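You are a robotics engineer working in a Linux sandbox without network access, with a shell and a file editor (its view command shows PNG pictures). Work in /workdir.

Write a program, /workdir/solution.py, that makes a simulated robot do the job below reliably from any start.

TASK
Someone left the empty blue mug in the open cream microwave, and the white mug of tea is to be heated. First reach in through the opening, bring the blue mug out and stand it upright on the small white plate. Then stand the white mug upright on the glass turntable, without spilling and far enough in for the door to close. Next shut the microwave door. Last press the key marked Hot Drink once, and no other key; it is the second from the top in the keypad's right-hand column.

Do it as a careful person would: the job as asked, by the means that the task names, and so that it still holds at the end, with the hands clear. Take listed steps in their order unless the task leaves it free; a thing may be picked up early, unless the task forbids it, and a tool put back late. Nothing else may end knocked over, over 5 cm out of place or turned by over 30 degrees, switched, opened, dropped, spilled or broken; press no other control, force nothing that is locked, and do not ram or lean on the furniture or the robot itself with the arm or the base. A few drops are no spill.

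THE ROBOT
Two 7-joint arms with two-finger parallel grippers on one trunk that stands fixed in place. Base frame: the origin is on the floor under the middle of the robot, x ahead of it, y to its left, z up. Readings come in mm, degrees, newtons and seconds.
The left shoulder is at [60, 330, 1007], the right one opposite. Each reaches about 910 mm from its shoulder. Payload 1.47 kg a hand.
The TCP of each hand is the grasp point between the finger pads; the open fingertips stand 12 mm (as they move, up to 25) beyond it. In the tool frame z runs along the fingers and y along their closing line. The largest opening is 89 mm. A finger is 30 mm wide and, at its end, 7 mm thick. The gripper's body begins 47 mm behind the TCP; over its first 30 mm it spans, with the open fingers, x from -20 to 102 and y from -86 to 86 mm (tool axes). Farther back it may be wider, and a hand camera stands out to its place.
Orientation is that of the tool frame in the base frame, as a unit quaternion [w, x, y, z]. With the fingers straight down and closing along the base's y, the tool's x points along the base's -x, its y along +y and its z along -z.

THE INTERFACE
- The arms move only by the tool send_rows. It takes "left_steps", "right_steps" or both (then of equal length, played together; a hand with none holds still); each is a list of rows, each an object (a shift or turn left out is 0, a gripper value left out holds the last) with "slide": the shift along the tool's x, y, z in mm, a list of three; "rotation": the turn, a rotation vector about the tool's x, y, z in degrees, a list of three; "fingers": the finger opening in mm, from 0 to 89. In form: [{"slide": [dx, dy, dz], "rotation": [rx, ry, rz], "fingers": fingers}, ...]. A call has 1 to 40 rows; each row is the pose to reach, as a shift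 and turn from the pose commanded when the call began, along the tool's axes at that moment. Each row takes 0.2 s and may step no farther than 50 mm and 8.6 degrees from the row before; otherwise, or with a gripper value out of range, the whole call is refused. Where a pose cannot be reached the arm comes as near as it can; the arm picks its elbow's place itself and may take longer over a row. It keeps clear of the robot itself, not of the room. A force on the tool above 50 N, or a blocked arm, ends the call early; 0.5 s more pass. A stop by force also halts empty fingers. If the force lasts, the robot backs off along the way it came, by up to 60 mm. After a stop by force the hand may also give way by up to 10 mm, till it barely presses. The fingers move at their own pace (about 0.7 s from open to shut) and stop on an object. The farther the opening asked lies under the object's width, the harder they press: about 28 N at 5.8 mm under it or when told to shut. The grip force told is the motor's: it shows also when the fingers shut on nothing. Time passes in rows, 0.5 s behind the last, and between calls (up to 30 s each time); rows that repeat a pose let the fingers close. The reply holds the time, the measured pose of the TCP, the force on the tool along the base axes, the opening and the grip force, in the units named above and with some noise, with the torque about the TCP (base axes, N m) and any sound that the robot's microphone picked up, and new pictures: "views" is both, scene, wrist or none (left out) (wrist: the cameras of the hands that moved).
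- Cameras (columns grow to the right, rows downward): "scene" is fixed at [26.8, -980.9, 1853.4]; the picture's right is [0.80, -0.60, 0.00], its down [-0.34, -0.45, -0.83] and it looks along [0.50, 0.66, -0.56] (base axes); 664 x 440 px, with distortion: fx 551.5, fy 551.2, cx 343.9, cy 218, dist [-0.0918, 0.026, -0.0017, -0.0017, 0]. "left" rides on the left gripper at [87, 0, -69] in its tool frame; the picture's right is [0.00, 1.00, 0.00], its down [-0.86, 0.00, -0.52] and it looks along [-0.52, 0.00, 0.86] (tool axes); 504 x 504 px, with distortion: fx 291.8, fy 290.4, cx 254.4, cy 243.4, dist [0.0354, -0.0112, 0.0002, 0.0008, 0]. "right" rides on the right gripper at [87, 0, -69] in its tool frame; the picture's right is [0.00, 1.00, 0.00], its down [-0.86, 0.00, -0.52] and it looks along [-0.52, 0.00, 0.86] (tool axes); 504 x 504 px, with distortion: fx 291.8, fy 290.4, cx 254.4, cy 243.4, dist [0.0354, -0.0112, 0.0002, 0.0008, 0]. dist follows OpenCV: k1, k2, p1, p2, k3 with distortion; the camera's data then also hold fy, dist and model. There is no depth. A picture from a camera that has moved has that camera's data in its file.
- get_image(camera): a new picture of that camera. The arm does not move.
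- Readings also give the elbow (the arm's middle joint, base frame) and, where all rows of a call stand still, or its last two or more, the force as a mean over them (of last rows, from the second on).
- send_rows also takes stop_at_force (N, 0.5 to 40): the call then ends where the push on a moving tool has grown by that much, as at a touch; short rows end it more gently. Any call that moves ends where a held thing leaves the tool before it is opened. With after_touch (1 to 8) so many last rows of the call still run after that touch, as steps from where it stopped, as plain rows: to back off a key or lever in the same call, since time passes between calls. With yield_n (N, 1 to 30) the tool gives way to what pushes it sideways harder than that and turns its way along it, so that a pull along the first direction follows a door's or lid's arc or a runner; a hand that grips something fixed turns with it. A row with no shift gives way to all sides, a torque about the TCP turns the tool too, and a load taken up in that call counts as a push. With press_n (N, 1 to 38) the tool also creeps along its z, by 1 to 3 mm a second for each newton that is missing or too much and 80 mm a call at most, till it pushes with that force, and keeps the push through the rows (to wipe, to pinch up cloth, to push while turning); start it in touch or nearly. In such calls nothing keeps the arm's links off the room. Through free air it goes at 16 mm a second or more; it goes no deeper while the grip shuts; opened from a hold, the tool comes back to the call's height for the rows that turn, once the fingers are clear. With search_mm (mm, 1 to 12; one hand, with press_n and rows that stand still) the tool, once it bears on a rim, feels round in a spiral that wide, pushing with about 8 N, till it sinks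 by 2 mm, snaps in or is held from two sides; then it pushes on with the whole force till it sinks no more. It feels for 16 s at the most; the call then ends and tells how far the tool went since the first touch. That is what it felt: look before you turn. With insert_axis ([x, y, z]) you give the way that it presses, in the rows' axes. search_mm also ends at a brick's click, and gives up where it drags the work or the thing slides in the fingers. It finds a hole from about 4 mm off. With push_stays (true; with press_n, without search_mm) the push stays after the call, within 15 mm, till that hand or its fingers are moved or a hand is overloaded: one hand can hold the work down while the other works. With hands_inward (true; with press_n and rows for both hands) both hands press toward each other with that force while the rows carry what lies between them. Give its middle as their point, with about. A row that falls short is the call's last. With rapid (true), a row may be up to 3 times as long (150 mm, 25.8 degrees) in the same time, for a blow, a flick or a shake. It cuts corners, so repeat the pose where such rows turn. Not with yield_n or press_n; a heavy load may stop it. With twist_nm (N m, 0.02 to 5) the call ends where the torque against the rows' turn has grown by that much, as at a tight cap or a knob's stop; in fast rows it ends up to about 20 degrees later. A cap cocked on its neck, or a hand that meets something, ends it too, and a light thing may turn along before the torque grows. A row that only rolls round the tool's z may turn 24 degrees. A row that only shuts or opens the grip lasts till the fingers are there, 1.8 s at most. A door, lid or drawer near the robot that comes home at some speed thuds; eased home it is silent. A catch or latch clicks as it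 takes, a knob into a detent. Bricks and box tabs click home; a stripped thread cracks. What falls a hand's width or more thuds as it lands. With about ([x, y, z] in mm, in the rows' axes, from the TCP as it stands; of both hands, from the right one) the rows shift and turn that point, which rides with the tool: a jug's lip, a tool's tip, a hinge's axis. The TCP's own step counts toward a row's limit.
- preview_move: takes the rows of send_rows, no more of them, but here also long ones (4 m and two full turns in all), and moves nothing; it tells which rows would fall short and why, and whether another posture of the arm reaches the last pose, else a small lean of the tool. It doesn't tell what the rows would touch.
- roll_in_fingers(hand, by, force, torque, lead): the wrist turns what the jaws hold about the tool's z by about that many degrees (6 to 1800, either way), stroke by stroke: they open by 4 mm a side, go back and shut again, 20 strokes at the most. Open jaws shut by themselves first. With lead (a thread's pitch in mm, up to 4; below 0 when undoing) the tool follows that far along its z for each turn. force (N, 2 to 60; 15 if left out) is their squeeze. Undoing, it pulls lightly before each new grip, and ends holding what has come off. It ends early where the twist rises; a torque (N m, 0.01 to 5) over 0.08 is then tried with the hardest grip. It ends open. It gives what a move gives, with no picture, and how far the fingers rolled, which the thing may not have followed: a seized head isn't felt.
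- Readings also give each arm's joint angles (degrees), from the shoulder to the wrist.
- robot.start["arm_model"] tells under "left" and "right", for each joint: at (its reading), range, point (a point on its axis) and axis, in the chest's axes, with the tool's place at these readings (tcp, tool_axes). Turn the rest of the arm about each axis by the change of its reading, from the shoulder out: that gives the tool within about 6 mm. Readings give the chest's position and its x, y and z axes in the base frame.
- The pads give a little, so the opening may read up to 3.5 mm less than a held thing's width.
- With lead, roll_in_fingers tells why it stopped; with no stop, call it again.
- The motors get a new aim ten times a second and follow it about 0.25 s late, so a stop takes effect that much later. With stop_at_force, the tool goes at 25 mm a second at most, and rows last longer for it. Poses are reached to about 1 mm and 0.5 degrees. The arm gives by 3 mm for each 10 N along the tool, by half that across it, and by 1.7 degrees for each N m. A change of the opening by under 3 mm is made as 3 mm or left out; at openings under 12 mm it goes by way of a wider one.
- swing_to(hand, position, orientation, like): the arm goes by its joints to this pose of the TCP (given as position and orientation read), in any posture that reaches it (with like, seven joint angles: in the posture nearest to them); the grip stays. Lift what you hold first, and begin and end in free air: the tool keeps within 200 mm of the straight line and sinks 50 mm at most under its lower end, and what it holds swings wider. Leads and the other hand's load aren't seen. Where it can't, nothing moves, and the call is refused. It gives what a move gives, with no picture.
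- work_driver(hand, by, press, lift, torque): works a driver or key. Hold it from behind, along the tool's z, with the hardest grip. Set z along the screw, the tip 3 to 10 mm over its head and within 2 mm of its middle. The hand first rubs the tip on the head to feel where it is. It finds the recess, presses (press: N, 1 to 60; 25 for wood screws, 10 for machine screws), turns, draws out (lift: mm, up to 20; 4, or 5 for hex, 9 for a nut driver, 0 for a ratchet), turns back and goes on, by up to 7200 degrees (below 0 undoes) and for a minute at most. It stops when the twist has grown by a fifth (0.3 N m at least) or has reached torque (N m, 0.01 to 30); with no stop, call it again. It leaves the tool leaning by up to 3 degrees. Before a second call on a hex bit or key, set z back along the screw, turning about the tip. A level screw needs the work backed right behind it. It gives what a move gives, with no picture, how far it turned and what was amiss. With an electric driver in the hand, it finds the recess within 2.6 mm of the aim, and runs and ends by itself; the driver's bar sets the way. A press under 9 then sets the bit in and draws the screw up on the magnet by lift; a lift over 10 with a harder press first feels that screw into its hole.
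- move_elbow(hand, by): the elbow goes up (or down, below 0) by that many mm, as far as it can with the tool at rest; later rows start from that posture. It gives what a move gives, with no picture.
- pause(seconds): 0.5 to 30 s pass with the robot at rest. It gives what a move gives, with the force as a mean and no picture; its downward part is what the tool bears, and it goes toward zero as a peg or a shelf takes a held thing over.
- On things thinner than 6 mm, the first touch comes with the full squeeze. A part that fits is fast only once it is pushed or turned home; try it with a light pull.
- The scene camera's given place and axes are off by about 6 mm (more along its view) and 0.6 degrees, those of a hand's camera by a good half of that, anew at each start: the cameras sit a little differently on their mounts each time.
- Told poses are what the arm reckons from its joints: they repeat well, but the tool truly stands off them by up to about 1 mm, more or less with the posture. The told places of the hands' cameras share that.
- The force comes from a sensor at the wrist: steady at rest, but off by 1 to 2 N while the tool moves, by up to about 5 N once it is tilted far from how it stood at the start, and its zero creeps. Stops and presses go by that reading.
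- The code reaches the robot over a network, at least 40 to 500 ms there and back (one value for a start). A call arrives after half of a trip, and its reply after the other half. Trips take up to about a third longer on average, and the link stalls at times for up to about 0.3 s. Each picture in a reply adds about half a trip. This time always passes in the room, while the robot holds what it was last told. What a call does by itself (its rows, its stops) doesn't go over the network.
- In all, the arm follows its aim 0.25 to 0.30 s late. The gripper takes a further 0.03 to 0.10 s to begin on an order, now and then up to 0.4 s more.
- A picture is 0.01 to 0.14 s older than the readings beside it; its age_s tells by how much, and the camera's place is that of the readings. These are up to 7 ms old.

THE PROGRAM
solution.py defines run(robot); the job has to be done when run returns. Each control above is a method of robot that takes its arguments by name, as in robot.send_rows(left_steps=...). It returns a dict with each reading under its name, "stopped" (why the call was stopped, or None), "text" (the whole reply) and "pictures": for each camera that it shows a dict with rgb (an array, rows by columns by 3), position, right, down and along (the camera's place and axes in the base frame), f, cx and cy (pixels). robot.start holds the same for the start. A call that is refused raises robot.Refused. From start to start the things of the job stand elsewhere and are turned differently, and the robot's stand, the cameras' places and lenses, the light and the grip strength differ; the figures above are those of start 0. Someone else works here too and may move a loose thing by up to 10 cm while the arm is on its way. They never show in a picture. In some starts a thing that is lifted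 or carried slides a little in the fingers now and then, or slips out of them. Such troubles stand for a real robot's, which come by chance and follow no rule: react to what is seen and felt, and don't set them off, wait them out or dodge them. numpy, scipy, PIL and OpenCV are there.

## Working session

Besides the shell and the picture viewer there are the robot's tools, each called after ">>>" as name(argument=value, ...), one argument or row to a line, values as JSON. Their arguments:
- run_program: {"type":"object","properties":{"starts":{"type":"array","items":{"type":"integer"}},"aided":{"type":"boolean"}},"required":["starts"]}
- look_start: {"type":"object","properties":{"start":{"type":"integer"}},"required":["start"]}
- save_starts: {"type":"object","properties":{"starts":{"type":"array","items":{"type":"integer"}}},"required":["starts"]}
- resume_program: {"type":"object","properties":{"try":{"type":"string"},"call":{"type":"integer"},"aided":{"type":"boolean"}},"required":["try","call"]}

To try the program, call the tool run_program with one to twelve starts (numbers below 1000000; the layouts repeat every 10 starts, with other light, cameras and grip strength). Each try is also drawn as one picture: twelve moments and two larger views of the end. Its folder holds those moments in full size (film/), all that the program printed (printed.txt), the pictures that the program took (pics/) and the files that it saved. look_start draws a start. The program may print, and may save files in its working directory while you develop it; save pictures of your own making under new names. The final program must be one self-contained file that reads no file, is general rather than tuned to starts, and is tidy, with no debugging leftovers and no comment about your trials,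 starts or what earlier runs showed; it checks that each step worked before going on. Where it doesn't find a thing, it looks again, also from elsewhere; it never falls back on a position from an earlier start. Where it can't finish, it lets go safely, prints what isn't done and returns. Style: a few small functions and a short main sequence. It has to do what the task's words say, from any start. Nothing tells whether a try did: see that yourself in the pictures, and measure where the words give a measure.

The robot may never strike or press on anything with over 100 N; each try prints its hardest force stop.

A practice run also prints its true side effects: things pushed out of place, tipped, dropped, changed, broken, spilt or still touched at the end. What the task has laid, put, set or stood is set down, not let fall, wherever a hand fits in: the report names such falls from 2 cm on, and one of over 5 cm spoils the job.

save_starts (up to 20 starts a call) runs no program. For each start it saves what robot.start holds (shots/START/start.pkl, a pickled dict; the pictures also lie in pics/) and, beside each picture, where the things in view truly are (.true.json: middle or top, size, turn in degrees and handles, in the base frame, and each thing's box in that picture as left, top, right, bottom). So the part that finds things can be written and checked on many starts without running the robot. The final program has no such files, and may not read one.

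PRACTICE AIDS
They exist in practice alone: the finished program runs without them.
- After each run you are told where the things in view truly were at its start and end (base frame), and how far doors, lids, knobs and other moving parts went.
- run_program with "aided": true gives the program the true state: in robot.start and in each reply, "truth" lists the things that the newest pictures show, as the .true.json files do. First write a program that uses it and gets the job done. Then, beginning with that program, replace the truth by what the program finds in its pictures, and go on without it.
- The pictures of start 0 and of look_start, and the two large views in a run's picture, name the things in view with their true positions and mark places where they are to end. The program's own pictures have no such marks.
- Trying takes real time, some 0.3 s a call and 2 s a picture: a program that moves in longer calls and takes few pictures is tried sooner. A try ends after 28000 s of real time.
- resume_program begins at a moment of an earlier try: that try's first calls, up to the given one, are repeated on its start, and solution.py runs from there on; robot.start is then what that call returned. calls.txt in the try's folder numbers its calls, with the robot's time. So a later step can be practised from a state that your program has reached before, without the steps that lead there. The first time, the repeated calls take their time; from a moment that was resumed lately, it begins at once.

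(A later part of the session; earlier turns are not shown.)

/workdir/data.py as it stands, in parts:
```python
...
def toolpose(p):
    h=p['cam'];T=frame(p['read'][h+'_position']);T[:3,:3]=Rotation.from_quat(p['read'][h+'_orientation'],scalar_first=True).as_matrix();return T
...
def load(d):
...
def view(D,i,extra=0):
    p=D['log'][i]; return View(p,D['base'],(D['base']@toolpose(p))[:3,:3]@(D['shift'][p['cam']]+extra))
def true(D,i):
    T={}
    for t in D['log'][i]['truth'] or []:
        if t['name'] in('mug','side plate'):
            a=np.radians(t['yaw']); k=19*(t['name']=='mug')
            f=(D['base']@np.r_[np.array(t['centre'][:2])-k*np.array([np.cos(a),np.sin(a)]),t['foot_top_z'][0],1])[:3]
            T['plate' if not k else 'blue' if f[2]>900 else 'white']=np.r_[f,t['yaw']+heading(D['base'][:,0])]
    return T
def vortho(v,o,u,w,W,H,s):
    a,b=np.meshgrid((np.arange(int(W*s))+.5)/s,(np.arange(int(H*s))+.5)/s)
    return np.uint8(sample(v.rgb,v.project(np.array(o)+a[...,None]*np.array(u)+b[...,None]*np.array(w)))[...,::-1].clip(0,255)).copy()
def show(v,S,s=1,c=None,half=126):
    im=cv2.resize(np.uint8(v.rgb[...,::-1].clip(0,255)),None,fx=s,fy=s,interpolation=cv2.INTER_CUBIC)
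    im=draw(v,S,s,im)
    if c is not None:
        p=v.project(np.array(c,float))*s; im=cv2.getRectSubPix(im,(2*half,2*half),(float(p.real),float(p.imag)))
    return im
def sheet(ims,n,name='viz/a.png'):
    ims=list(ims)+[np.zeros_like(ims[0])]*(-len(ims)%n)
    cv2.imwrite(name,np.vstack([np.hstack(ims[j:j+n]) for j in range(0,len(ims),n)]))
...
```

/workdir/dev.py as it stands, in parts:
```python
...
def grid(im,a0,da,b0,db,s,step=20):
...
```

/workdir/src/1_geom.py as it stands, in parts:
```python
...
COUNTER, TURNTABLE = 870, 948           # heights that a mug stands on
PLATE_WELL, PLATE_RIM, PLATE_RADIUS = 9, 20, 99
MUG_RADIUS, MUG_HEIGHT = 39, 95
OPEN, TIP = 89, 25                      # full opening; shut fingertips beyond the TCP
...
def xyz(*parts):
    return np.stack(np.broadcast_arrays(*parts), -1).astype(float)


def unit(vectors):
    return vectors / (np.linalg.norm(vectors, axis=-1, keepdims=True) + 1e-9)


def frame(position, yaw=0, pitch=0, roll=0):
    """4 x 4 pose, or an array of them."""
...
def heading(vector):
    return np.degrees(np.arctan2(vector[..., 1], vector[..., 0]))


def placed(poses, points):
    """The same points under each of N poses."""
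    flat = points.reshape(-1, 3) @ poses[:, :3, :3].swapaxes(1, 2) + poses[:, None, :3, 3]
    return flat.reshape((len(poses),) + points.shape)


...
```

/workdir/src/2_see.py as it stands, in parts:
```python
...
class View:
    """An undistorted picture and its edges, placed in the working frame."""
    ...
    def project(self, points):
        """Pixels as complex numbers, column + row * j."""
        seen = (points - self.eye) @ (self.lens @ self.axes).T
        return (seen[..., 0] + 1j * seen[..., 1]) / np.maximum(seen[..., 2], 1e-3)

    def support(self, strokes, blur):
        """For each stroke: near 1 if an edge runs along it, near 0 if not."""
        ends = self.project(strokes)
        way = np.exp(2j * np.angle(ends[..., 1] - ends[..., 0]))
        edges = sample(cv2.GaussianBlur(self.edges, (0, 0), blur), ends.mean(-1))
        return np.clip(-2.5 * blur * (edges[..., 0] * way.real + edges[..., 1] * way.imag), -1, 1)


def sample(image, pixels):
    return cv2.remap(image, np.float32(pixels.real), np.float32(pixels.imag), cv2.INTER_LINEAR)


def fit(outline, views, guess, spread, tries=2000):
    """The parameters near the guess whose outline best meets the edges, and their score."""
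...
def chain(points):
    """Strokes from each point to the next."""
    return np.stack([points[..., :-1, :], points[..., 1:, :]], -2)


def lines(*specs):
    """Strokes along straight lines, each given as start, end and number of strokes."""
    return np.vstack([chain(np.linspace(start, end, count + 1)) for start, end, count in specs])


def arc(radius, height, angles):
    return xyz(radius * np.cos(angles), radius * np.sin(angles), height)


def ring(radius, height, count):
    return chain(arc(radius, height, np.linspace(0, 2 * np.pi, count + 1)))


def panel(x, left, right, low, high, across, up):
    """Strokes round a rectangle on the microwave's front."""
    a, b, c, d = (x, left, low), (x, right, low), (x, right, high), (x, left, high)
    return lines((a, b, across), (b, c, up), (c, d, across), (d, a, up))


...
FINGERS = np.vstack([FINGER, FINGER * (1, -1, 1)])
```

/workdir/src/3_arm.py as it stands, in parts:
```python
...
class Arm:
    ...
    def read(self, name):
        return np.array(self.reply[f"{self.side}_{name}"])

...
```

View /workdir/viz/a.png

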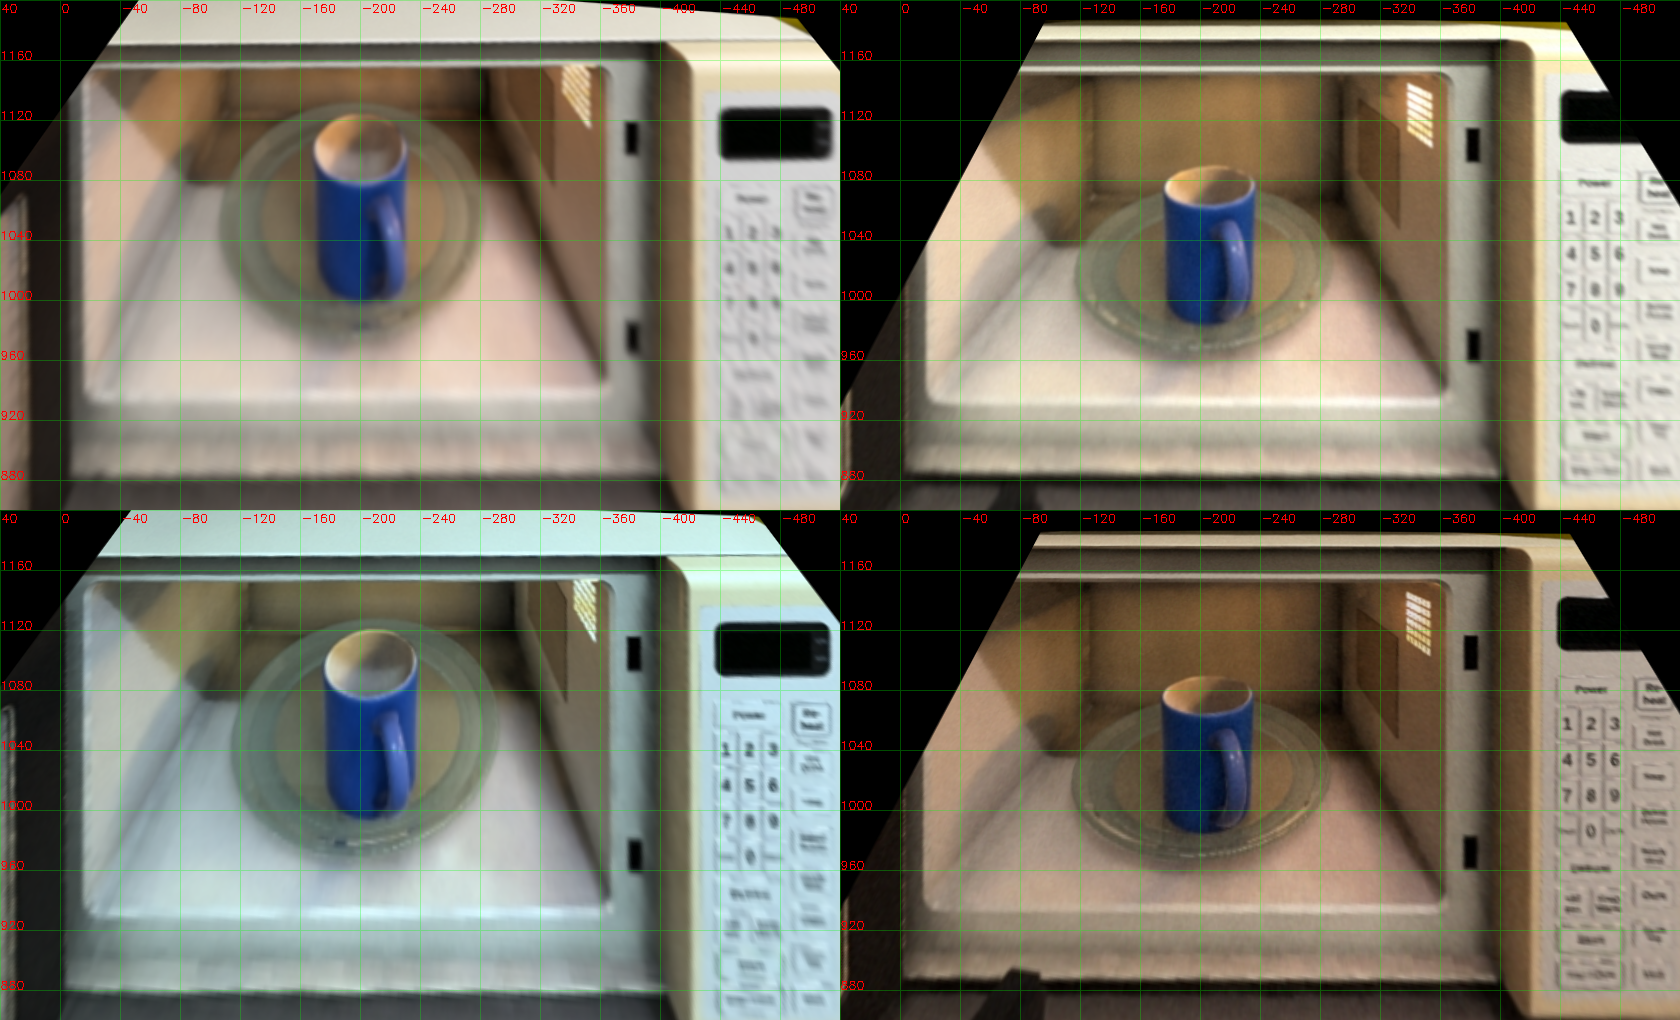

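```bash
cd /workdir; cat > m2.py <<'E'
from data import *
DS=pickle.load(open('set5.pkl','rb'))
disp=panel(-15,-412,-479.5,1118,1149.5,16,8)
lat=np.vstack([panel(22,-377,-386,1094,1116,3,6),panel(22,-377,-386,960,982,3,6)])
def off(M,v):
    t,s=fit(lambda t,e:M+t[:,None,None],[v],np.zeros(3),[0,16,16],600); return '%5.1f %5.1f (%.1f)'%(t[1],t[2],s)
for D in DS:
    p=D['log'][2]; T=toolpose(p); Rcam=np.array([p[k] for k in('right','down','along')])@T[:3,:3]
    print(D['n'],D['shift']['left'],'eye',(p['position']-T[:3,3])@T[:3,:3],'axes',np.degrees(Rcam[2,1]).round(2),np.degrees(np.arcsin(Rcam[2,0])).round(2),np.degrees(Rcam[1,1]).round(2),p['f'],p['fy'],p['cx'],p['cy'],p['dist']*100)
    for e in (0,-D['shift']['left']):
        print('    disp',[off(disp,view(D,i,e)) for i in(2,6)],'latch',[off(lat,view(D,i,e)) for i in(2,3,4)])
E
python3 m2.py
```

```text
0 [ 1.7 -1.3 -2.5] eye [ 86.5   1.5 -69.7] axes -0.05 -31.06 0.09 291.8 290.4 254.4 243.4 [ 3.5 -1.1  0.   0.1  0. ]
    disp ['  1.9   2.5 (0.8)', '  0.6   0.3 (0.7)'] latch [' -1.0   1.5 (0.6)', ' -0.9   1.5 (0.6)', ' -0.9   1.5 (0.4)']
    disp ['  1.5   0.5 (0.8)', ' -1.9  -1.1 (0.6)'] latch [' -1.9  -0.4 (0.6)', ' -1.3   0.1 (0.6)', ' -0.2   1.6 (0.4)']
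1 [ 1.  -0.6  3.6] eye [ 86.4  -0.7 -70.2] axes -0.07 -31.2 -0.06 291.8 290.4 254.4 243.4 [ 3.5 -1.1  0.   0.1  0. ]
    disp [' -0.0  -2.0 (0.8)', '  0.4  -0.6 (0.6)'] latch [' -2.7  -2.7 (0.6)', ' -1.8  -2.7 (0.7)', ' -1.5  -3.2 (0.4)']
    disp [' -3.6  -3.6 (0.8)', ' -0.2  -2.4 (0.7)'] latch [' -5.0  -4.6 (0.6)', ' -4.2  -4.4 (0.6)', ' -5.7  -6.9 (0.4)']
12 [-1.8  1.  -0.6] eye [ 86.8  -0.  -68. ] axes 0.0 -31.14 -0.0 291.8 290.4 254.4 243.4 [ 3.5 -1.1  0.   0.1  0. ]
    disp [' -0.7  -1.7 (0.8)', ' -0.1  -0.6 (0.7)'] latch [' -2.8  -3.0 (0.6)', ' -1.6  -1.4 (0.7)', ' -2.0  -2.1 (0.4)']
    disp ['  1.7   0.7 (0.8)', '  1.1   1.5 (0.6)'] latch [' -1.0  -0.4 (0.6)', ' -0.1   0.7 (0.7)', ' -0.0   0.6 (0.4)']
16 [-1.5 -1.7 -0.4] eye [ 86.2   0.2 -70.2] axes 0.03 -31.19 0.0 291.8 290.4 254.4 243.4 [ 3.5 -1.1  0.   0.1  0. ]
    disp ['  3.4   4.4 (0.8)', '  0.2   2.4 (0.7)'] latch ['  0.7   4.2 (0.6)', ' -0.8   3.5 (0.7)', ' -0.2   3.1 (0.4)']
    disp ['  2.3   5.9 (0.8)', ' -1.7   4.1 (0.6)'] latch [' -0.8   5.8 (0.6)', ' -2.3   5.0 (0.7)', ' -1.1   5.2 (0.4)']
19 [-1.9 -1.5 -1. ] eye [ 86.4   0.9 -69. ] axes 0.18 -31.06 -0.01 291.8 290.4 254.4 243.4 [ 3.5 -1.1  0.   0.1  0. ]
    disp [' -0.5  -0.3 (0.8)', ' -0.9   0.7 (0.7)'] latch [' -2.5  -1.3 (0.6)', ' -0.2  -0.8 (0.7)', '  0.7  -0.9 (0.4)']
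    disp [' -0.6   2.0 (0.8)', ' -2.4   2.9 (0.6)'] latch [' -3.2   1.1 (0.6)', ' -1.3   1.5 (0.7)', '  0.4   2.1 (0.4)']
3 [-5.7  3.6  0.9] eye [ 86.7  -1.  -70.2] axes -0.02 -30.99 -0.09 291.8 290.4 254.4 243.4 [ 3.5 -1.1  0.   0.1  0. ]
    disp ['  0.4   0.6 (0.8)', ' -0.4   0.9 (0.6)'] latch [' -1.4   0.4 (0.6)', ' -1.4   0.1 (0.6)', ' -0.2  -0.6 (0.4)']
    disp ['  5.9   7.6 (0.8)', '  3.4   6.8 (0.6)'] latch ['  3.4   7.6 (0.5)', '  2.5   6.3 (0.6)', '  3.7   5.4 (0.4)']
5 [ 1.3  3.2 -4.5] eye [ 86.5  -0.7 -69.8] axes -0.04 -31.11 0.01 291.8 290.4 254.4 243.4 [ 3.5 -1.1  0.   0.1  0. ]
    disp ['  1.9   3.2 (0.8)', '  0.1   1.3 (0.8)'] latch [' -0.8   2.9 (0.6)', ' -0.8   1.6 (0.7)', '  0.6   1.8 (0.4)']
    disp ['  7.8   2.5 (0.8)', ' -2.6   0.6 (0.6)'] latch ['  4.3   2.6 (0.6)', '  4.5   1.3 (0.6)', '  7.5   3.2 (0.4)']
8 [ 0.9 -1.1  0.7] eye [ 87.2   1.4 -69.5] axes -0.09 -31.27 -0.09 291.8 290.4 254.4 243.4 [ 3.5 -1.1  0.   0.1  0. ]
    disp [' -0.3  -1.1 (0.8)', ' -7.4 -14.7 (0.0)'] latch [' -2.6  -2.4 (0.6)', ' -4.0   6.2 (0.0)', ' -7.1  11.8 (0.5)']
    disp [' -2.2  -2.4 (0.8)', ' -7.4 -14.7 (0.0)'] latch [' -4.3  -3.7 (0.6)', ' 14.0  16.4 (0.0)', ' -7.8  10.6 (0.5)']
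```

```bash
cd /workdir; cat >> data.py <<'E'
def lin(f,n):
    b=f(np.zeros(n)); A=np.array([f(e)-b for e in np.eye(n)]); return lambda T,e:b+np.tensordot(T,A,1)
E
cat > m1.py <<'E'
from data import *
DS=pickle.load(open('set5.pkl','rb'))
K=[view(D,6) for D in DS if D['n']!=8]
F=[view(D,i) for D in DS for i in (0,1,2,3)]
pn=lin(lambda t:panel(*t,8,5),5)
print('display',fit(pn,K+F,[-15,-412,-479.5,1118,1149.5],[2,2,2,2,2]))
print('latch up',fit(pn,F,[22,-378,-387,1094,1116],[4,2,2,2,2]))
print('latch lo',fit(pn,F,[22,-378,-387,960,982],[4,2,2,2,2]))
print('key',fit(pn,K,[-15,-457,-479,1061,1075],[0,2,2,2,2]))
print('reheat',fit(pn,K,[-15,-457,-479,1084.5,1103.5],[0,2,2,2,2]))
ly=lambda a,b:lin(lambda t:lines(((t[0],a,t[1]),(t[0],b,t[1]),20)),2)
for n,a,b,g in (('lip',-20,-380,(15,1176)),('frametop',-20,-380,(20,1158)),('roof',-30,-350,(22,1151)),('sill',-30,-350,(20,933)),('bottom',-20,-380,(8,895)),('padbottom',-405,-485,(-14,903)),('counter',-50,-550,(-196,870)),('back top',-20,-480,(310,1180))):
    print(n,fit(ly(a,b),F,g,[7,5 if n!='counter' else 0],500))
lz=lambda a,b:lin(lambda t:lines(((t[0],t[1],a),(t[0],t[1],b),20)),2)
for n,a,b,g in (('left frame',920,1150,(20,-5)),('left open',950,1140,(22,-18)),('right open',950,1140,(22,-365)),('pad left',920,1160,(-14,-398)),('pad right',920,1160,(-8,-496))):
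    print(n,fit(lz(a,b),F,g,[6,6],500))
def lx(t): return lines(((-40,t[0],t[2]),(-370,t[1],t[2]),20))
for n,g in (('door bottom',(-15,-18,903)),('door top in',(-15,-18,1173)),('door top out',(18,14,1178))):
    print(n,fit(lin(lx,3),F,g,[10,10,8],1500))
P=[(view(D,len(D['log'])-1),true(D,len(D['log'])-1)['plate']) for D in DS]
for v,t in P: print('plate',fit(lambda T,e:ring(1,0,48)*T[:,2,None,None,None]+xyz(T[:,0],T[:,1],889)[:,None,None]+t[:3]*[1,1,0],[v],[0,0,99],[5,5,3],500))
ims=[]
for D in DS:
    for i in range(len(D['log'])-3,len(D['log'])-1):
        t=true(D,i).get('white'); v=view(D,i)
        if t is None: continue
        h=np.array([np.cos(np.radians(t[3])),np.sin(np.radians(t[3])),0]); d=unit(v.eye-t[:3]-50*h-[0,0,50])
        if abs(np.cross(h,[0,0,1])@d)>.5: ims.append(dev.grid(vortho(v,t[:3]+20*h+[0,0,105],h,[0,0,-1],70,110,4),20,1,105,-1,4,10))
sheet(ims[:6],min(6,len(ims)))
E
time python3 m1.py
```

```text
display (array([ -14.3, -412.2, -479.1, 1118. , 1148.1]), np.float64(0.26491837728882095))
latch up (array([  19.5, -377.8, -385.7, 1094. , 1116.3]), np.float64(0.19656514443167836))
latch lo (array([  18.9, -382.1, -385.3,  964.1,  984.5]), np.float64(0.24626763055241074))
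key (array([ -15. , -456.6, -479.9, 1061. , 1076.4]), np.float64(0.6410021871074161))
reheat (array([ -15. , -458.4, -477.8, 1085.3, 1102.5]), np.float64(0.8028923778682545))
lip (array([  11.5, 1177. ]), np.float64(0.25210355493110814))
frametop (array([  24.4, 1154.6]), np.float64(0.29133484013827504))
roof (array([  24. , 1154.7]), np.float64(0.3060154902294313))
sill (array([ 23., 930.]), np.float64(0.5245738540535785))
bottom (array([ 15.8, 892.7]), np.float64(0.459025479568524))
padbottom (array([-17.6, 908.4]), np.float64(0.6038953675733804))
counter (array([-196.9,  870. ]), np.float64(0.3665592448880365))
back top (array([ 316. , 1175.4]), np.float64(0.12815872736479642))
left frame (array([ 23.6, -13.6]), np.float64(0.43844489371118917))
left open (array([ 15.9, -18.6]), np.float64(0.40750810885203764))
right open (array([  23.9, -367.2]), np.float64(0.46820582983749537))
pad left (array([ -12. , -398.2]), np.float64(0.5555865579374225))
pad right (array([ -15.9, -489.2]), np.float64(0.4707930437580846))
door bottom (array([-20.6, -20.8, 904.9]), np.float64(0.23781572204175858))
door top in (array([  -0.3,   -5. , 1161.3]), np.float64(0.12334194528747838))
door top out (array([  14.9,   16. , 1164.9]), np.float64(0.12876911882903855))
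plate (array([  2. ,   0.3, 100.6]), np.float64(0.9340350991219318))
plate (array([-0.8,  2.4, 99.8]), np.float64(0.9443054133517234))
plate (array([  0.6,   0.2, 100. ]), np.float64(0.9257623168169048))
plate (array([-1.6, -1.2, 99.4]), np.float64(0.9559452350348714))
plate (array([-1.4, -4.2, 99.2]), np.float64(0.9569558674745747))
plate (array([  0.9,   0.4, 100.5]), np.float64(0.95694265011557))
plate (array([-0.8, -1.7, 99.4]), np.float64(0.9468998197784416))
plate (array([-1.5,  0.2, 99.2]), np.float64(0.9481188136716611))
real	0m38.707s
user	0m38.688s
sys	0m0.504s
```

View /workdir/viz/a.png

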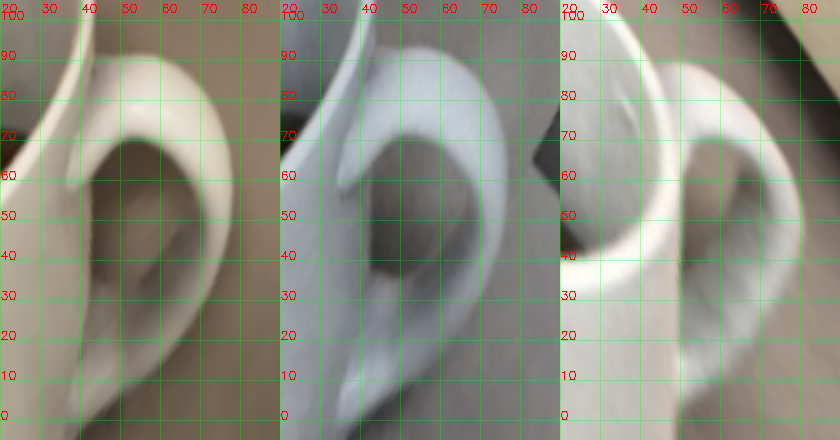

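```bash
cd /workdir; cat > m3.py <<'E'
from data import *
DS=pickle.load(open('set5.pkl','rb'))
H0=np.array([(44,78),(52,81),(63,77),(70,68),(73,55),(70,42),(63,31),(53,23),(45,18)],float)
def mug(trials,eye,b,H,w):
    poses=frame(trials[:,:3],trials[:,3]); e=np.einsum('nab,na->nb',poses[:,:3,:3],eye-trials[:,:3])
    toward=np.arctan2(e[:,1],e[:,0])[:,None]; half=np.arccos(np.minimum(1,39/np.hypot(e[:,0],e[:,1])))[:,None]
    z=np.linspace(20,88,9); r=np.interp(z,[20,88],[b[3],b[4]])
    parts=[np.broadcast_to(np.vstack([ring(b[0],b[2],24),ring(b[1],b[2],24)]),(len(e),48,2,3))]
    parts+=[chain(arc(r,z,toward+s*half)) for s in(-1,1)]+[chain(arc(b[5],b[6],toward+half*np.linspace(-.8,.8,9)))]
    c=xyz(H[:,0],0,H[:,1]); m=unit(np.cross(np.gradient(c,axis=0),e[:,None]-c)); m=m*np.sqrt(w[0]**2+(w[1]**2-w[0]**2)*m[...,1:2]**2)
    parts+=[chain(c+m),chain(c-m)]
    S=np.concatenate(parts,1); return np.einsum('nab,nijb->nija',poses[:,:3,:3],S)+trials[:,None,None,:3]
b=np.array([39,35,94,37,39,33,2.]); H=H0.copy(); w=np.array([4.,7.5])
items=[]
for D in DS:
    n=len(D['log'])
    for i,k in ((n-3,'white'),(n-2,'white'),(4 if D['n']!=8 else 2,'blue'),(5 if D['n']!=8 else 3,'blue')):
        t=true(D,i).get(k); v=view(D,i)
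        if t is not None and abs(v.project(t[:3]+[0,0,50])-250-230j)<120: items.append((D['n'],k,v,t))
def fit1(f,x,sp):
    return fit2(f,x,sp)
from scipy.optimize import minimize
for it in range(3):
    P=[fit(lambda T,e:mug(T,e,b,H,w),[v],t,[4,4,4,5],300) for n,k,v,t in items]
    fields=[cv2.GaussianBlur(v.edges,(0,0),1.8) for n,k,v,t in items]
    def sc(x):
        s=0
        for (n,k,v,t),(p,_),f in zip(items,P,fields):
            ends=v.project(mug(p[None],v.eye,np.r_[x[:2],94,x[3:7]],x[9:].reshape(-1,2),x[7:9])); way=np.exp(2j*np.angle(ends[...,1]-ends[...,0])); e=sample(f,ends.mean(-1))
            s+=(4.5*(e[...,0]*way.real+e[...,1]*way.imag)).mean()
        return s/len(P)+2e-4*((x[9:]-H0.ravel())**2).sum()
    x=np.r_[b,w,H.ravel()]; cur=sc(x)
    for st in (1.5,1,.5,.5,.25):
        for j in range(len(x)):
            for d in(-st,st):
                y=x.copy();y[j]+=d;s=sc(y)
                if s<cur: x,cur=y,s
    b,w,H=x[:7],x[7:9],x[9:].reshape(-1,2); print(cur,b,w,H.tolist())
for (n,k,v,t),(p,s) in zip(items,P): print(n,k[0],p-t,round(s,2),end=' | ')
sheet([show(v,mug(p[None],v.eye,b,H,w)[0],1.4,t[:3]+[0,0,50],150) for (n,k,v,t),(p,s) in list(zip(items,P))[::2]][:10],5)
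E
time python3 m3.py
cat > m4.py <<'E'
from data import *
DS=pickle.load(open('set5.pkl','rb'))
F=[view(D,i) for D in DS for i in ((0,1,2,3,4,6) if D['n']!=8 else (1,2))]
Y=lambda a,b,n:(lambda t:lines(((t[0],a,t[1]),(t[0],b,t[1]),n)))
Z=lambda a,b,n:(lambda t:lines(((t[0],t[1],a),(t[0],t[1],b),n)))
parts={'display':[lambda t:panel(*t,10,6),[-15,-412,-479.5,1118.5,1149.5]],'lu':[lambda t:panel(*t,3,5),[22,-378,-387,1094,1116]],'ll':[lambda t:panel(*t,3,5),[22,-378,-387,960,982]],
'lip':[Y(-20,-380,14),[15,1176]],'ftop':[Y(-20,-380,14),[21,1157]],'sill':[Y(-30,-350,14),[22,932]],'bottom':[Y(-20,-380,14),[13,894]],'padb':[Y(-405,-485,6),[-14,906]],
'lf':[Z(920,1150,10),[22,-10]],'ro':[Z(950,1140,10),[22,-365]],'pl':[Z(920,1160,10),[-12,-398]]}
for it in range(3):
    M=np.vstack([f(np.array(x,float)) for k,(f,x) in parts.items() if it or k in('display','lu','ll','sill','ro')])
    P=[fit(lambda T,e:placed(frame(T[:,:3],T[:,3]),M+[0,300,0])-[0,300,0],[v],np.zeros(4),[0,4,4,0],200) for v in F]
    G=[]
    import copy
    for v,(p,s) in zip(F,P):
        if s>.25 and abs(p).max()<8: g=copy.copy(v); g.eye=v.eye-p[:3]; G.append(g)
    print(len(G),np.mean([s for p,s in P]))
    for k,(f,x) in parts.items():
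        if k!='display': parts[k][1],s=fit(lin(f,len(x)),G,x,[3]+[2]*(len(x)-1),300)
        if it==2: print(k,parts[k][1],round(s,2))
def lx(t): return lines(((-40,t[0],t[2]),(-370,t[1],t[2]),20))
for n,g in (('door bottom',(-15,-18,903)),('door top in',(-15,-18,1173)),('door top out',(18,14,1178))):
    print(n,fit(lin(lx,3),G,g,[10,10,8],1500))
E
time python3 m4.py
```

```text
-0.9771051983332696 [38.2 38.2 94.  36.8 38.2 36.   3.5] [1. 7.] [[44.75, 79.75], [52.5, 80.5], [61.5, 76.0], [69.5, 67.0], [72.0, 55.0], [67.5, 43.0], [61.5, 33.25], [52.75, 23.0], [44.75, 18.75]]
-0.9992619742100104 [38.  38.  94.  36.8 38.2 36.5  3.2] [0.8 7. ] [[45.25, 79.75], [52.75, 80.5], [61.25, 76.5], [69.5, 67.5], [72.5, 54.75], [67.5, 43.0], [61.25, 32.75], [52.75, 22.5], [45.0, 18.75]]
-1.0000445598532224 [37.8 37.8 94.  36.8 38.2 37.5  4.2] [1.2 6.8] [[45.0, 79.75], [52.75, 80.75], [61.0, 77.0], [69.5, 67.75], [72.25, 54.5], [67.5, 43.0], [61.25, 32.75], [52.75, 22.5], [45.0, 18.75]]
0 w [ 0.8 -1.   6.7 -1. ] 0.8 | 0 w [-0.  -2.2  2.2 -1.4] 0.78 | 0 b [-5.6 -0.9  3.8  0.4] 0.79 | 0 b [-4.9 -1.4  3.4 -0.1] 0.83 | 1 w [-0.2 -2.2  4.7  0.5] 0.77 | 1 w [-2.6 -1.5  4.3 -0.8] 0.73 | 1 b [-5.4 -1.1  1.8  0.3] 0.81 | 1 b [-2.2 -1.   0.9 -0.5] 0.79 | 12 w [-0.2 -1.3  7.8  1.2] 0.82 | 12 w [-1.6  0.2  8.  -0.5] 0.78 | 12 b [-4.9 -1.5  1.6  0.6] 0.82 | 12 b [-3.7 -2.4  1.9 -0.5] 0.81 | 16 w [-2.7 -0.2  1.3  1.3] 0.67 | 16 w [-6.2 -3.9  5.   0.1] 0.72 | 16 b [-5.2 -0.8  6.2  0.5] 0.84 | 16 b [-4.2 -1.8  5.4 -0.1] 0.83 | 19 w [-1.4 -0.4  1.7  1.2] 0.7 | 19 w [-4.7 -4.4  4.2  1.7] 0.74 | 19 b [-5.3 -0.   3.5  0.6] 0.81 | 19 b [-5.1 -2.7  2.8 -0.4] 0.82 | 3 w [0.7 0.1 1.1 1.3] 0.78 | 3 w [-4.6 -0.3  2.5 -3. ] 0.69 | 3 b [-4.6 -1.2  4.5  0.2] 0.8 | 3 b [-3.3 -1.9  3.7 -0.3] 0.84 | 5 w [0.2 2.2 1.5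 0.9] 0.69 | 5 w [-7.  -0.1  6.  -1.9] 0.76 | 5 b [-4.6 -0.5  4.1  0.7] 0.85 | 5 b [-4.1 -1.9  3.5  0. ] 0.85 | 8 w [1.6 1.5 2.8 2.9] 0.76 | 8 w [1.9 2.5 1.7 2. ] 0.8 | 8 b [-2.8 -1.2 -0.9  1.1] 0.84 | 8 b [-3.8 -1.9  2.  -0.3] 0.78 | 33 0.4075029727666827
37 0.4127053690178888
36 0.4217481861568358
display [-15, -412, -479.5, 1118.5, 1149.5] 0.74
lu [  20.6 -378.4 -385.2 1094.8 1116.4] 0.37
ll [  20.5 -385.2 -385.2  962.2  982.6] 0.5
lip [  18.9 1171.5] 0.31
ftop [  22.4 1157.3] 0.33
sill [ 19.5 932.8] 0.7
bottom [ 18.6 886.8] 0.6
padb [-15.7 909. ] 0.64
lf [ 18.1 -16.9] 0.36
ro [  26.4 -368.2] 0.74
pl [ -12.2 -397.8] 0.74
door bottom (array([-21.9, -18.7, 908.5]), np.float64(0.21807913612669474))
door top in (array([  -6.8,   -6.8, 1165.4]), np.float64(0.10241365291521648))
door top out (array([   5.3,    5.3, 1186.2]), np.float64(0.09281776926740398))
real	0m44.788s
user	0m44.346s
sys	0m0.696s

real	1m18.505s
user	1m17.709s
sys	0m1.416s
```

View /workdir/viz/a.png

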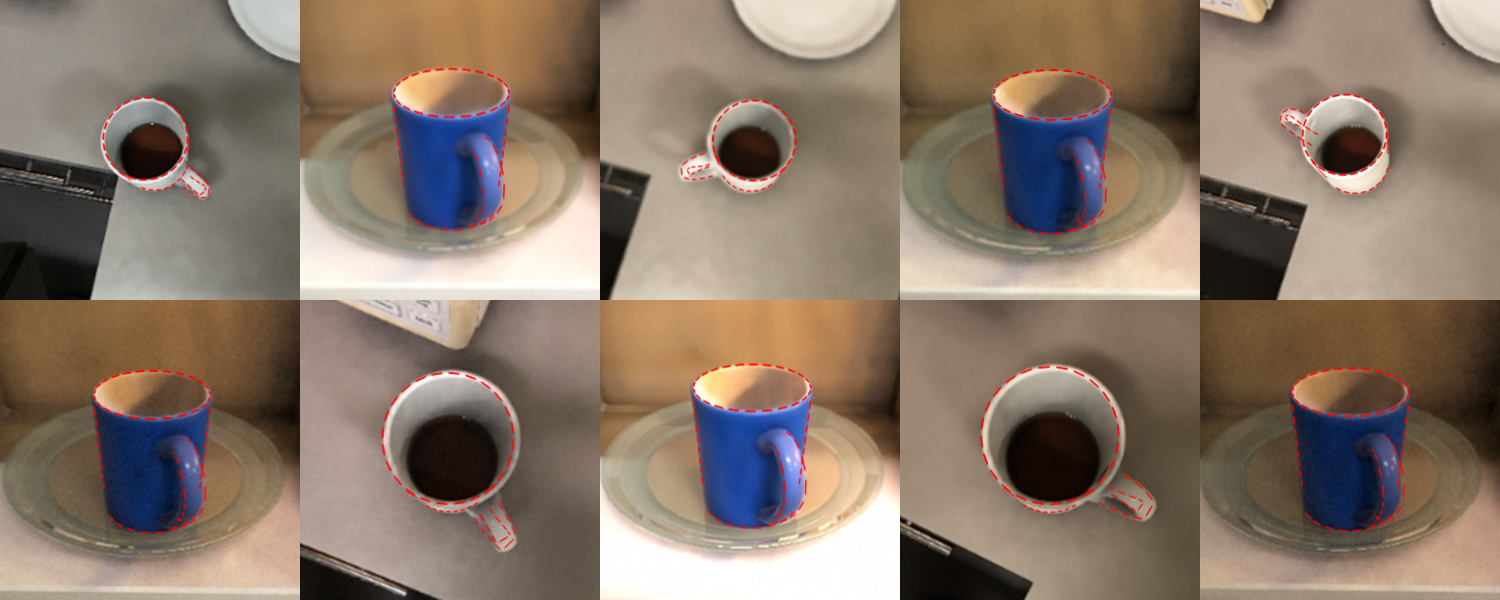

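```bash
cd /workdir; python3 - <<'E'
src=open('m3.py').read().split('def fit1')[0]
exec(src)
H=np.array([[45,79.5],[52.5,80.5],[61.5,76.5],[69.5,67.5],[72.5,55],[68.5,43],[61.5,32.5],[53,23],[45,18.5]]); w=np.array([3.5,7.2]); b=np.array([40,36,94,38.5,40,35,2.])
for it in range(3):
    P=[]
    for n,k,v,t in items:
        d=unit(v.eye-t[:3]-[0,0,60]); a=unit(np.cross(d,[0,1,0.])); A=np.array([np.r_[a,0],np.r_[np.cross(d,a),0],[0,0,0,1]])
        p,s=fit(lambda T,e:mug(t+T@A,e,b,H,w),[v],np.zeros(3),[4,4,4],200); P.append(t+p@A)
    for j,sl,rng in ((0,slice(0,24),np.arange(34,42.1,.5)),(3,slice(48,64),np.arange(36,42.1,.5)),(4,slice(48,64),np.arange(37,42.1,.5)),(5,slice(64,72),np.arange(31,42.1,1))):
        for kind in('white','blue'):
            out=[]
            for r in rng:
                c=b.copy();c[j]=r
                out.append(np.mean([v.support(mug(p[None],v.eye,c,H,w)[:,sl],1.2).mean() for (n,k,v,t),p in zip(items,P) if k==kind]))
            if it==2: print(j,kind,' '.join('%.1f:%.2f'%x for x in zip(rng,out)))
        if j: b[j]=rng[np.argmax(out)]
print(b)
for n,k,v,t in items:
    p,s=fit(lambda T,e:mug(T,e,b,H,w),[v],t,[4,4,3,5],300);q,s2=fit(lambda T,e:mug(T,e,b,H,w),[v],t,[4,4,0,5],300); print(n,k[0],p-t,(q-t)[:2],round(s,2),end=' | ')
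E
```

```text
0 white 34.0:0.26 34.5:0.39 35.0:0.56 35.5:0.75 36.0:0.87 36.5:0.89 37.0:0.82 37.5:0.69 38.0:0.57 38.5:0.57 39.0:0.68 39.5:0.80 40.0:0.86 40.5:0.84 41.0:0.71 41.5:0.53 42.0:0.36
0 blue 34.0:0.40 34.5:0.46 35.0:0.53 35.5:0.60 36.0:0.64 36.5:0.67 37.0:0.70 37.5:0.72 38.0:0.76 38.5:0.78 39.0:0.78 39.5:0.77 40.0:0.73 40.5:0.67 41.0:0.60 41.5:0.52 42.0:0.44
3 white 36.0:0.59 36.5:0.66 37.0:0.73 37.5:0.79 38.0:0.82 38.5:0.82 39.0:0.80 39.5:0.76 40.0:0.70 40.5:0.62 41.0:0.54 41.5:0.47 42.0:0.41
3 blue 36.0:0.69 36.5:0.76 37.0:0.83 37.5:0.86 38.0:0.83 38.5:0.77 39.0:0.69 39.5:0.60 40.0:0.51 40.5:0.44 41.0:0.38 41.5:0.33 42.0:0.29
4 white 37.0:0.49 37.5:0.54 38.0:0.60 38.5:0.69 39.0:0.76 39.5:0.79 40.0:0.80 40.5:0.78 41.0:0.72 41.5:0.66 42.0:0.58
4 blue 37.0:0.51 37.5:0.59 38.0:0.69 38.5:0.78 39.0:0.84 39.5:0.86 40.0:0.81 40.5:0.74 41.0:0.64 41.5:0.55 42.0:0.46
5 white 31.0:0.35 32.0:0.23 33.0:0.18 34.0:0.19 35.0:0.34 36.0:0.62 37.0:0.82 38.0:0.78 39.0:0.56 40.0:0.39 41.0:0.40 42.0:0.45
5 blue 31.0:0.02 32.0:0.02 33.0:0.03 34.0:0.09 35.0:0.25 36.0:0.55 37.0:0.84 38.0:0.90 39.0:0.74 40.0:0.49 41.0:0.35 42.0:0.33
[40.  36.  94.  37.5 39.5 38.   2. ]
0 w [-0.5 -0.1  1.8  0.9] [-0.1  0.2] 0.77 | 0 w [-1.4 -0.4  1.9  0.8] [-1.2 -0.4] 0.82 | 0 b [ 1.6 -0.6  0.6  0.7] [ 2.7 -0.7] 0.74 | 0 b [ 0.7  0.4  0.5 -0.4] [1.4 0.7] 0.72 | 1 w [-0.  -1.  -3.  -0.4] [-0.2 -1.1] 0.72 | 1 w [-1.5  0.2  1.7 -0.2] [-1.2  0.4] 0.82 | 1 b [ 1.6 -1.1 -1.9  1.2] [-1.1 -1. ] 0.74 | 1 b [ 2.1  0.4 -1.1 -0.6] [0.7 0.1] 0.72 | 12 w [-0.4 -0.6  2.9  0.2] [0.7 0.1] 0.8 | 12 w [-0.6  0.4  2.1 -0.6] [-0.2  0.6] 0.8 | 12 b [ 1.2 -1.3 -1.1  1.4] [-0.4 -1.6] 0.74 | 12 b [ 0.1 -0.8 -0.6 -0.3] [-0.1 -1.1] 0.71 | 16 w [-2.4 -2.5  0.5 -0.2] [-2.4 -2.4] 0.79 | 16 w [-1.3 -1.7 -0.6  0.1] [-1.8 -1.9] 0.8 | 16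 b [ 1.6 -0.9  2.9  0.4] [ 6.4 -1. ] 0.74 | 16 b [ 1.5  0.3  2.3 -0. ] [4.  1.5] 0.73 | 19 w [-1.1 -2.5  1.1  0.9] [-1.1 -2.6] 0.77 | 19 w [-0.5 -2.5 -0.4  0.9] [-0.7 -2.6] 0.82 | 19 b [0.8 0.3 0.7 0.8] [2.  0.3] 0.76 | 19 b [-0.6 -0.7  0.8 -0.3] [ 1.4 -0. ] 0.72 | 3 w [-1.7  0.6  1.9  0. ] [-1.3  0.9] 0.8 | 3 w [-1.3  0.7  1.8 -0.4] [-0.3  1.1] 0.79 | 3 b [ 1.7 -1.2  1.7  0.7] [ 4.3 -0.9] 0.73 | 3 b [ 1.6  0.   1.2 -0.2] [2.6 0.3] 0.69 | 5 w [-0.8  0.6 -0.2 -0.7] [-0.9  0.6] 0.81 | 5 w [-0.9  0.9 -0.3 -0.9] [-1.1  0.8] 0.84 | 5 b [ 2.6 -0.4  0.5  1.4] [ 3.4 -0.4] 0.78 | 5 b [ 0.9 -0.2  0.7 -0.2] [1.9 0.1] 0.72 | 8 w [-0.9  1.5  1.5  0. ] [-0.7  1.3] 0.78 | 8 w [-0.3  1.7  0.3 -0. ] [-0.4  1.8] 0.84 | 8 b [ 2.2 -0.5 -3.9  1.6] [-2.8 -1. ] 0.77 | 8 b [-0.4 -0.1 -0.6 -0.1] [-1.  -0.4] 0.75 | 
```

```bash
cd /workdir; sed -i 's/^MUG_RADIUS, MUG_HEIGHT = 39, 95/MUG_RADIUS, MUG_HEIGHT = 40, 95/; s/= 9, 20, 99/= 9, 20, 100/' src/1_geom.py; sed -i 's/k=19\*/k=18*/' data.py
cat >> src/2_see.py <<'E'
KEY = np.array([-15.5, -468, 1068.5])   # Hot Drink: right-hand column, under Reheat
DISPLAY = panel(-15, -412, -479.5, 1118.5, 1149.5, 10, 6)
KEYPAD = np.vstack([DISPLAY, panel(-15, -457.5, -478.5, 1085, 1103, 3, 3),
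                    panel(-15, -456.5, -480, 1061, 1076, 3, 3)])
OVEN = np.vstack([
    DISPLAY, panel(21, -378, -386, 1094.5, 1116.5, 1, 3), panel(21, -378, -386, 961, 983, 1, 3),
    lines(((17, -20, 1174), (17, -380, 1174), 8), ((21, -20, 1157), (21, -380, 1157), 8),
          ((20, -30, 932.5), (20, -350, 932.5), 10), ((14, -20, 892), (14, -380, 892), 10),
          ((-15.5, -405, 909), (-15.5, -485, 909), 5), ((19, -17, 940), (19, -17, 1140), 6),
          ((24, -367, 950), (24, -367, 1140), 8), ((-12, -398, 920), (-12, -398, 1160), 10),
          ((-15, -489, 920), (-15, -489, 1160), 8))])
PLATE = ring(PLATE_RADIUS, PLATE_RIM - 1, 48)
RIM = np.vstack([ring(MUG_RADIUS, MUG_HEIGHT - 1, 20), ring(36.3, MUG_HEIGHT - 1, 20)])
HANDLE = xyz([45, 52.5, 61.5, 69.5, 72.5, 68.5, 61.5, 53, 45], 0,
             [79.5, 80.5, 76.5, 67.5, 55, 43, 32.5, 23, 18.5])


def rigid(strokes):
    """Outline of a fixed shape under trials of x, y, z, yaw."""
    return lambda trials, eye: placed(frame(trials[:, :3], trials[:, 3]), strokes)


def mug_outline(poses, eye, handle=True):
    """Rim, sides, foot and handle of a mug at N poses, as seen from the eye."""
    eye = placed(np.linalg.inv(poses), eye)
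    facing = np.radians(heading(eye))[:, None]
    half = np.arccos(np.minimum(1, MUG_RADIUS / np.hypot(eye[:, :1], eye[:, 1:2])))
    parts = [np.tile(RIM, (len(eye), 1, 1, 1)),
             chain(arc(37.5, 2, facing + half * np.linspace(-0.8, 0.8, 9)))]
    across = unit(np.cross(np.gradient(HANDLE, axis=0), eye[:, None] - HANDLE))
    across *= np.hypot(3.5, 6.3 * across[..., 1:2])
    for side in (-1, 1):
        parts.append(chain(arc(np.linspace(37.7, 39.7, 9), np.linspace(20, 88, 9),
                               facing + side * half)))
        if handle:
            parts.append(chain(HANDLE + side * across))
    return np.hstack(parts) @ poses[:, None, :3, :3].swapaxes(2, 3) + poses[:, None, None, :3, 3]


def looks_blue(view, feet):
    """Whether the near wall of a mug at each of N places shows blue."""
    wall = feet[:, None] + arc(38, 70, np.radians(heading(view.eye - feet)[:, None] + [-40, 0, 40]))
    red, green, blue = sample(view.rgb, view.project(wall)).T
    return (blue > 1.3 * np.maximum(1.2 * red, green) + 5).sum(0) >= 2


def refine_mug(view, mug):
    """The mug's pose (x along its handle) if it stands about where it is thought to, else None."""
    def outline(trials, eye):
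        return mug_outline(frame(trials[:, :3], trials[:, 3]), eye)

    found = np.r_[mug[:3, 3], heading(mug[:, 0])]
    for spread in ((10, 10, 0, 0), (0, 0, 0, 180), (3, 3, 3, 4)):
        found, score = fit(outline, [view], found, spread, 200)
    if score > 0.52 and abs(found[2] - mug[2, 3]) < 8:
        return frame(np.r_[found[:2], mug[2, 3]], found[3])
    return None


def search_mug(view, colour, centre, reach):
    """The pose of an upright mug of that colour near the centre, or None."""
    def outline(feet, eye):
        fits = looks_blue(view, feet) == (colour == "blue")
        return mug_outline(frame(feet), eye, handle=False) + 1e4 * ~fits[:, None, None, None]

    foot, score = fit(outline, [view], centre, (reach, reach, 0), reach ** 2 // 8)
    return refine_mug(view, frame(foot)) if score > 0.4 else None


def search_plate(view, centre, reach, enough=0.5):
    """The middle of the plate's well, or None."""
    found, score = fit(rigid(PLATE), [view], np.r_[centre[:2], COUNTER, 0], (reach, reach, 0, 0),
                       reach ** 2 // 10)
    return np.r_[found[:2], COUNTER + PLATE_WELL] if score > enough else None


def search_oven(views):
    """The robot's pose in the microwave's frame, sought over the whole floor in front of it."""
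    def outline(stands, eye):
        return placed(np.linalg.inv(frame(stands[:, :3], stands[:, 3])), OVEN)

    stand = fit(outline, views, (-750, -430, 0, 0), (200, 270, 0, 65), 100000)[0]
    return frame(stand[:3], stand[3])

E
cat > t1.py <<'E'
from data import *
import time
DS=pickle.load(open('set5.pkl','rb'))
_fit=fit
def fit(*a,**k):
    global SC; r=_fit(*a,**k); SC=round(r[1],2); return r
def err(B,T):
    E=B@np.linalg.inv(T); return np.r_[(E@[0,-300,1000,1])[:2]-[0,-300],heading(E[:,0])]
for D in DS:
    V=[View(D['log'][i],np.eye(4),toolpose(D['log'][i])[:3,:3]@D['shift'][D['log'][i]['cam']]) for i in(0,1)]
    t=time.time();B=search_oven(V); print(D['n'],err(B,D['base']),SC,round(time.time()-t,1),end=' ')
    for i in(2,3):
        f,s=fit(rigid(OVEN+[0,300,0]),[view(D,i)],[0,-300,0,0],[15,15,3,3]); print(f+[0,300,0,0],SC,end=' ')
    print('cal',[(fit(rigid(FINGERS),[View(D['log'][i],np.linalg.inv(toolpose(D['log'][i])))],np.zeros(4),(10,10,10,0))[0][:3]+D['shift'][D['log'][i]['cam']],SC) for i in(0,1)])
    n=len(D['log'])
    for i,k,c,r in [(2,'blue',(150,-194,948),110),(3,'blue',(150,-194,948),110)]+[(j,'white',(-50,-600,870),400) for j in(0,n-3,n-1)]:
        m=search_mug(view(D,i),k,c,r); t=true(D,i).get(k)
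        print('   ',k[0],i,None if m is None else np.r_[m[:2,3]-t[:2],(heading(m[:,0])-t[3]+180)%360-180] if t is not None else m[:3,3],SC,end='')
    p=search_plate(view(D,0),(50,-650),400); print('  plate',None if p is None else p[:2]-true(D,0)['plate'][:2],SC)
sheet([cv2.resize(show(view(DS[k],i),OVEN),None,fx=.7,fy=.7,interpolation=cv2.INTER_AREA) for k in(6,7) for i in(1,0)],4)
E
python3 t1.py
```

```text
Traceback (most recent call last):
  File "/workdir/t1.py", line 11, in <module>
    t=time.time();B=search_oven(V); print(D['n'],err(B,D['base']),SC,round(time.time()-t,1),end=' ')
                                                                  ^^
NameError: name 'SC' is not defined
```

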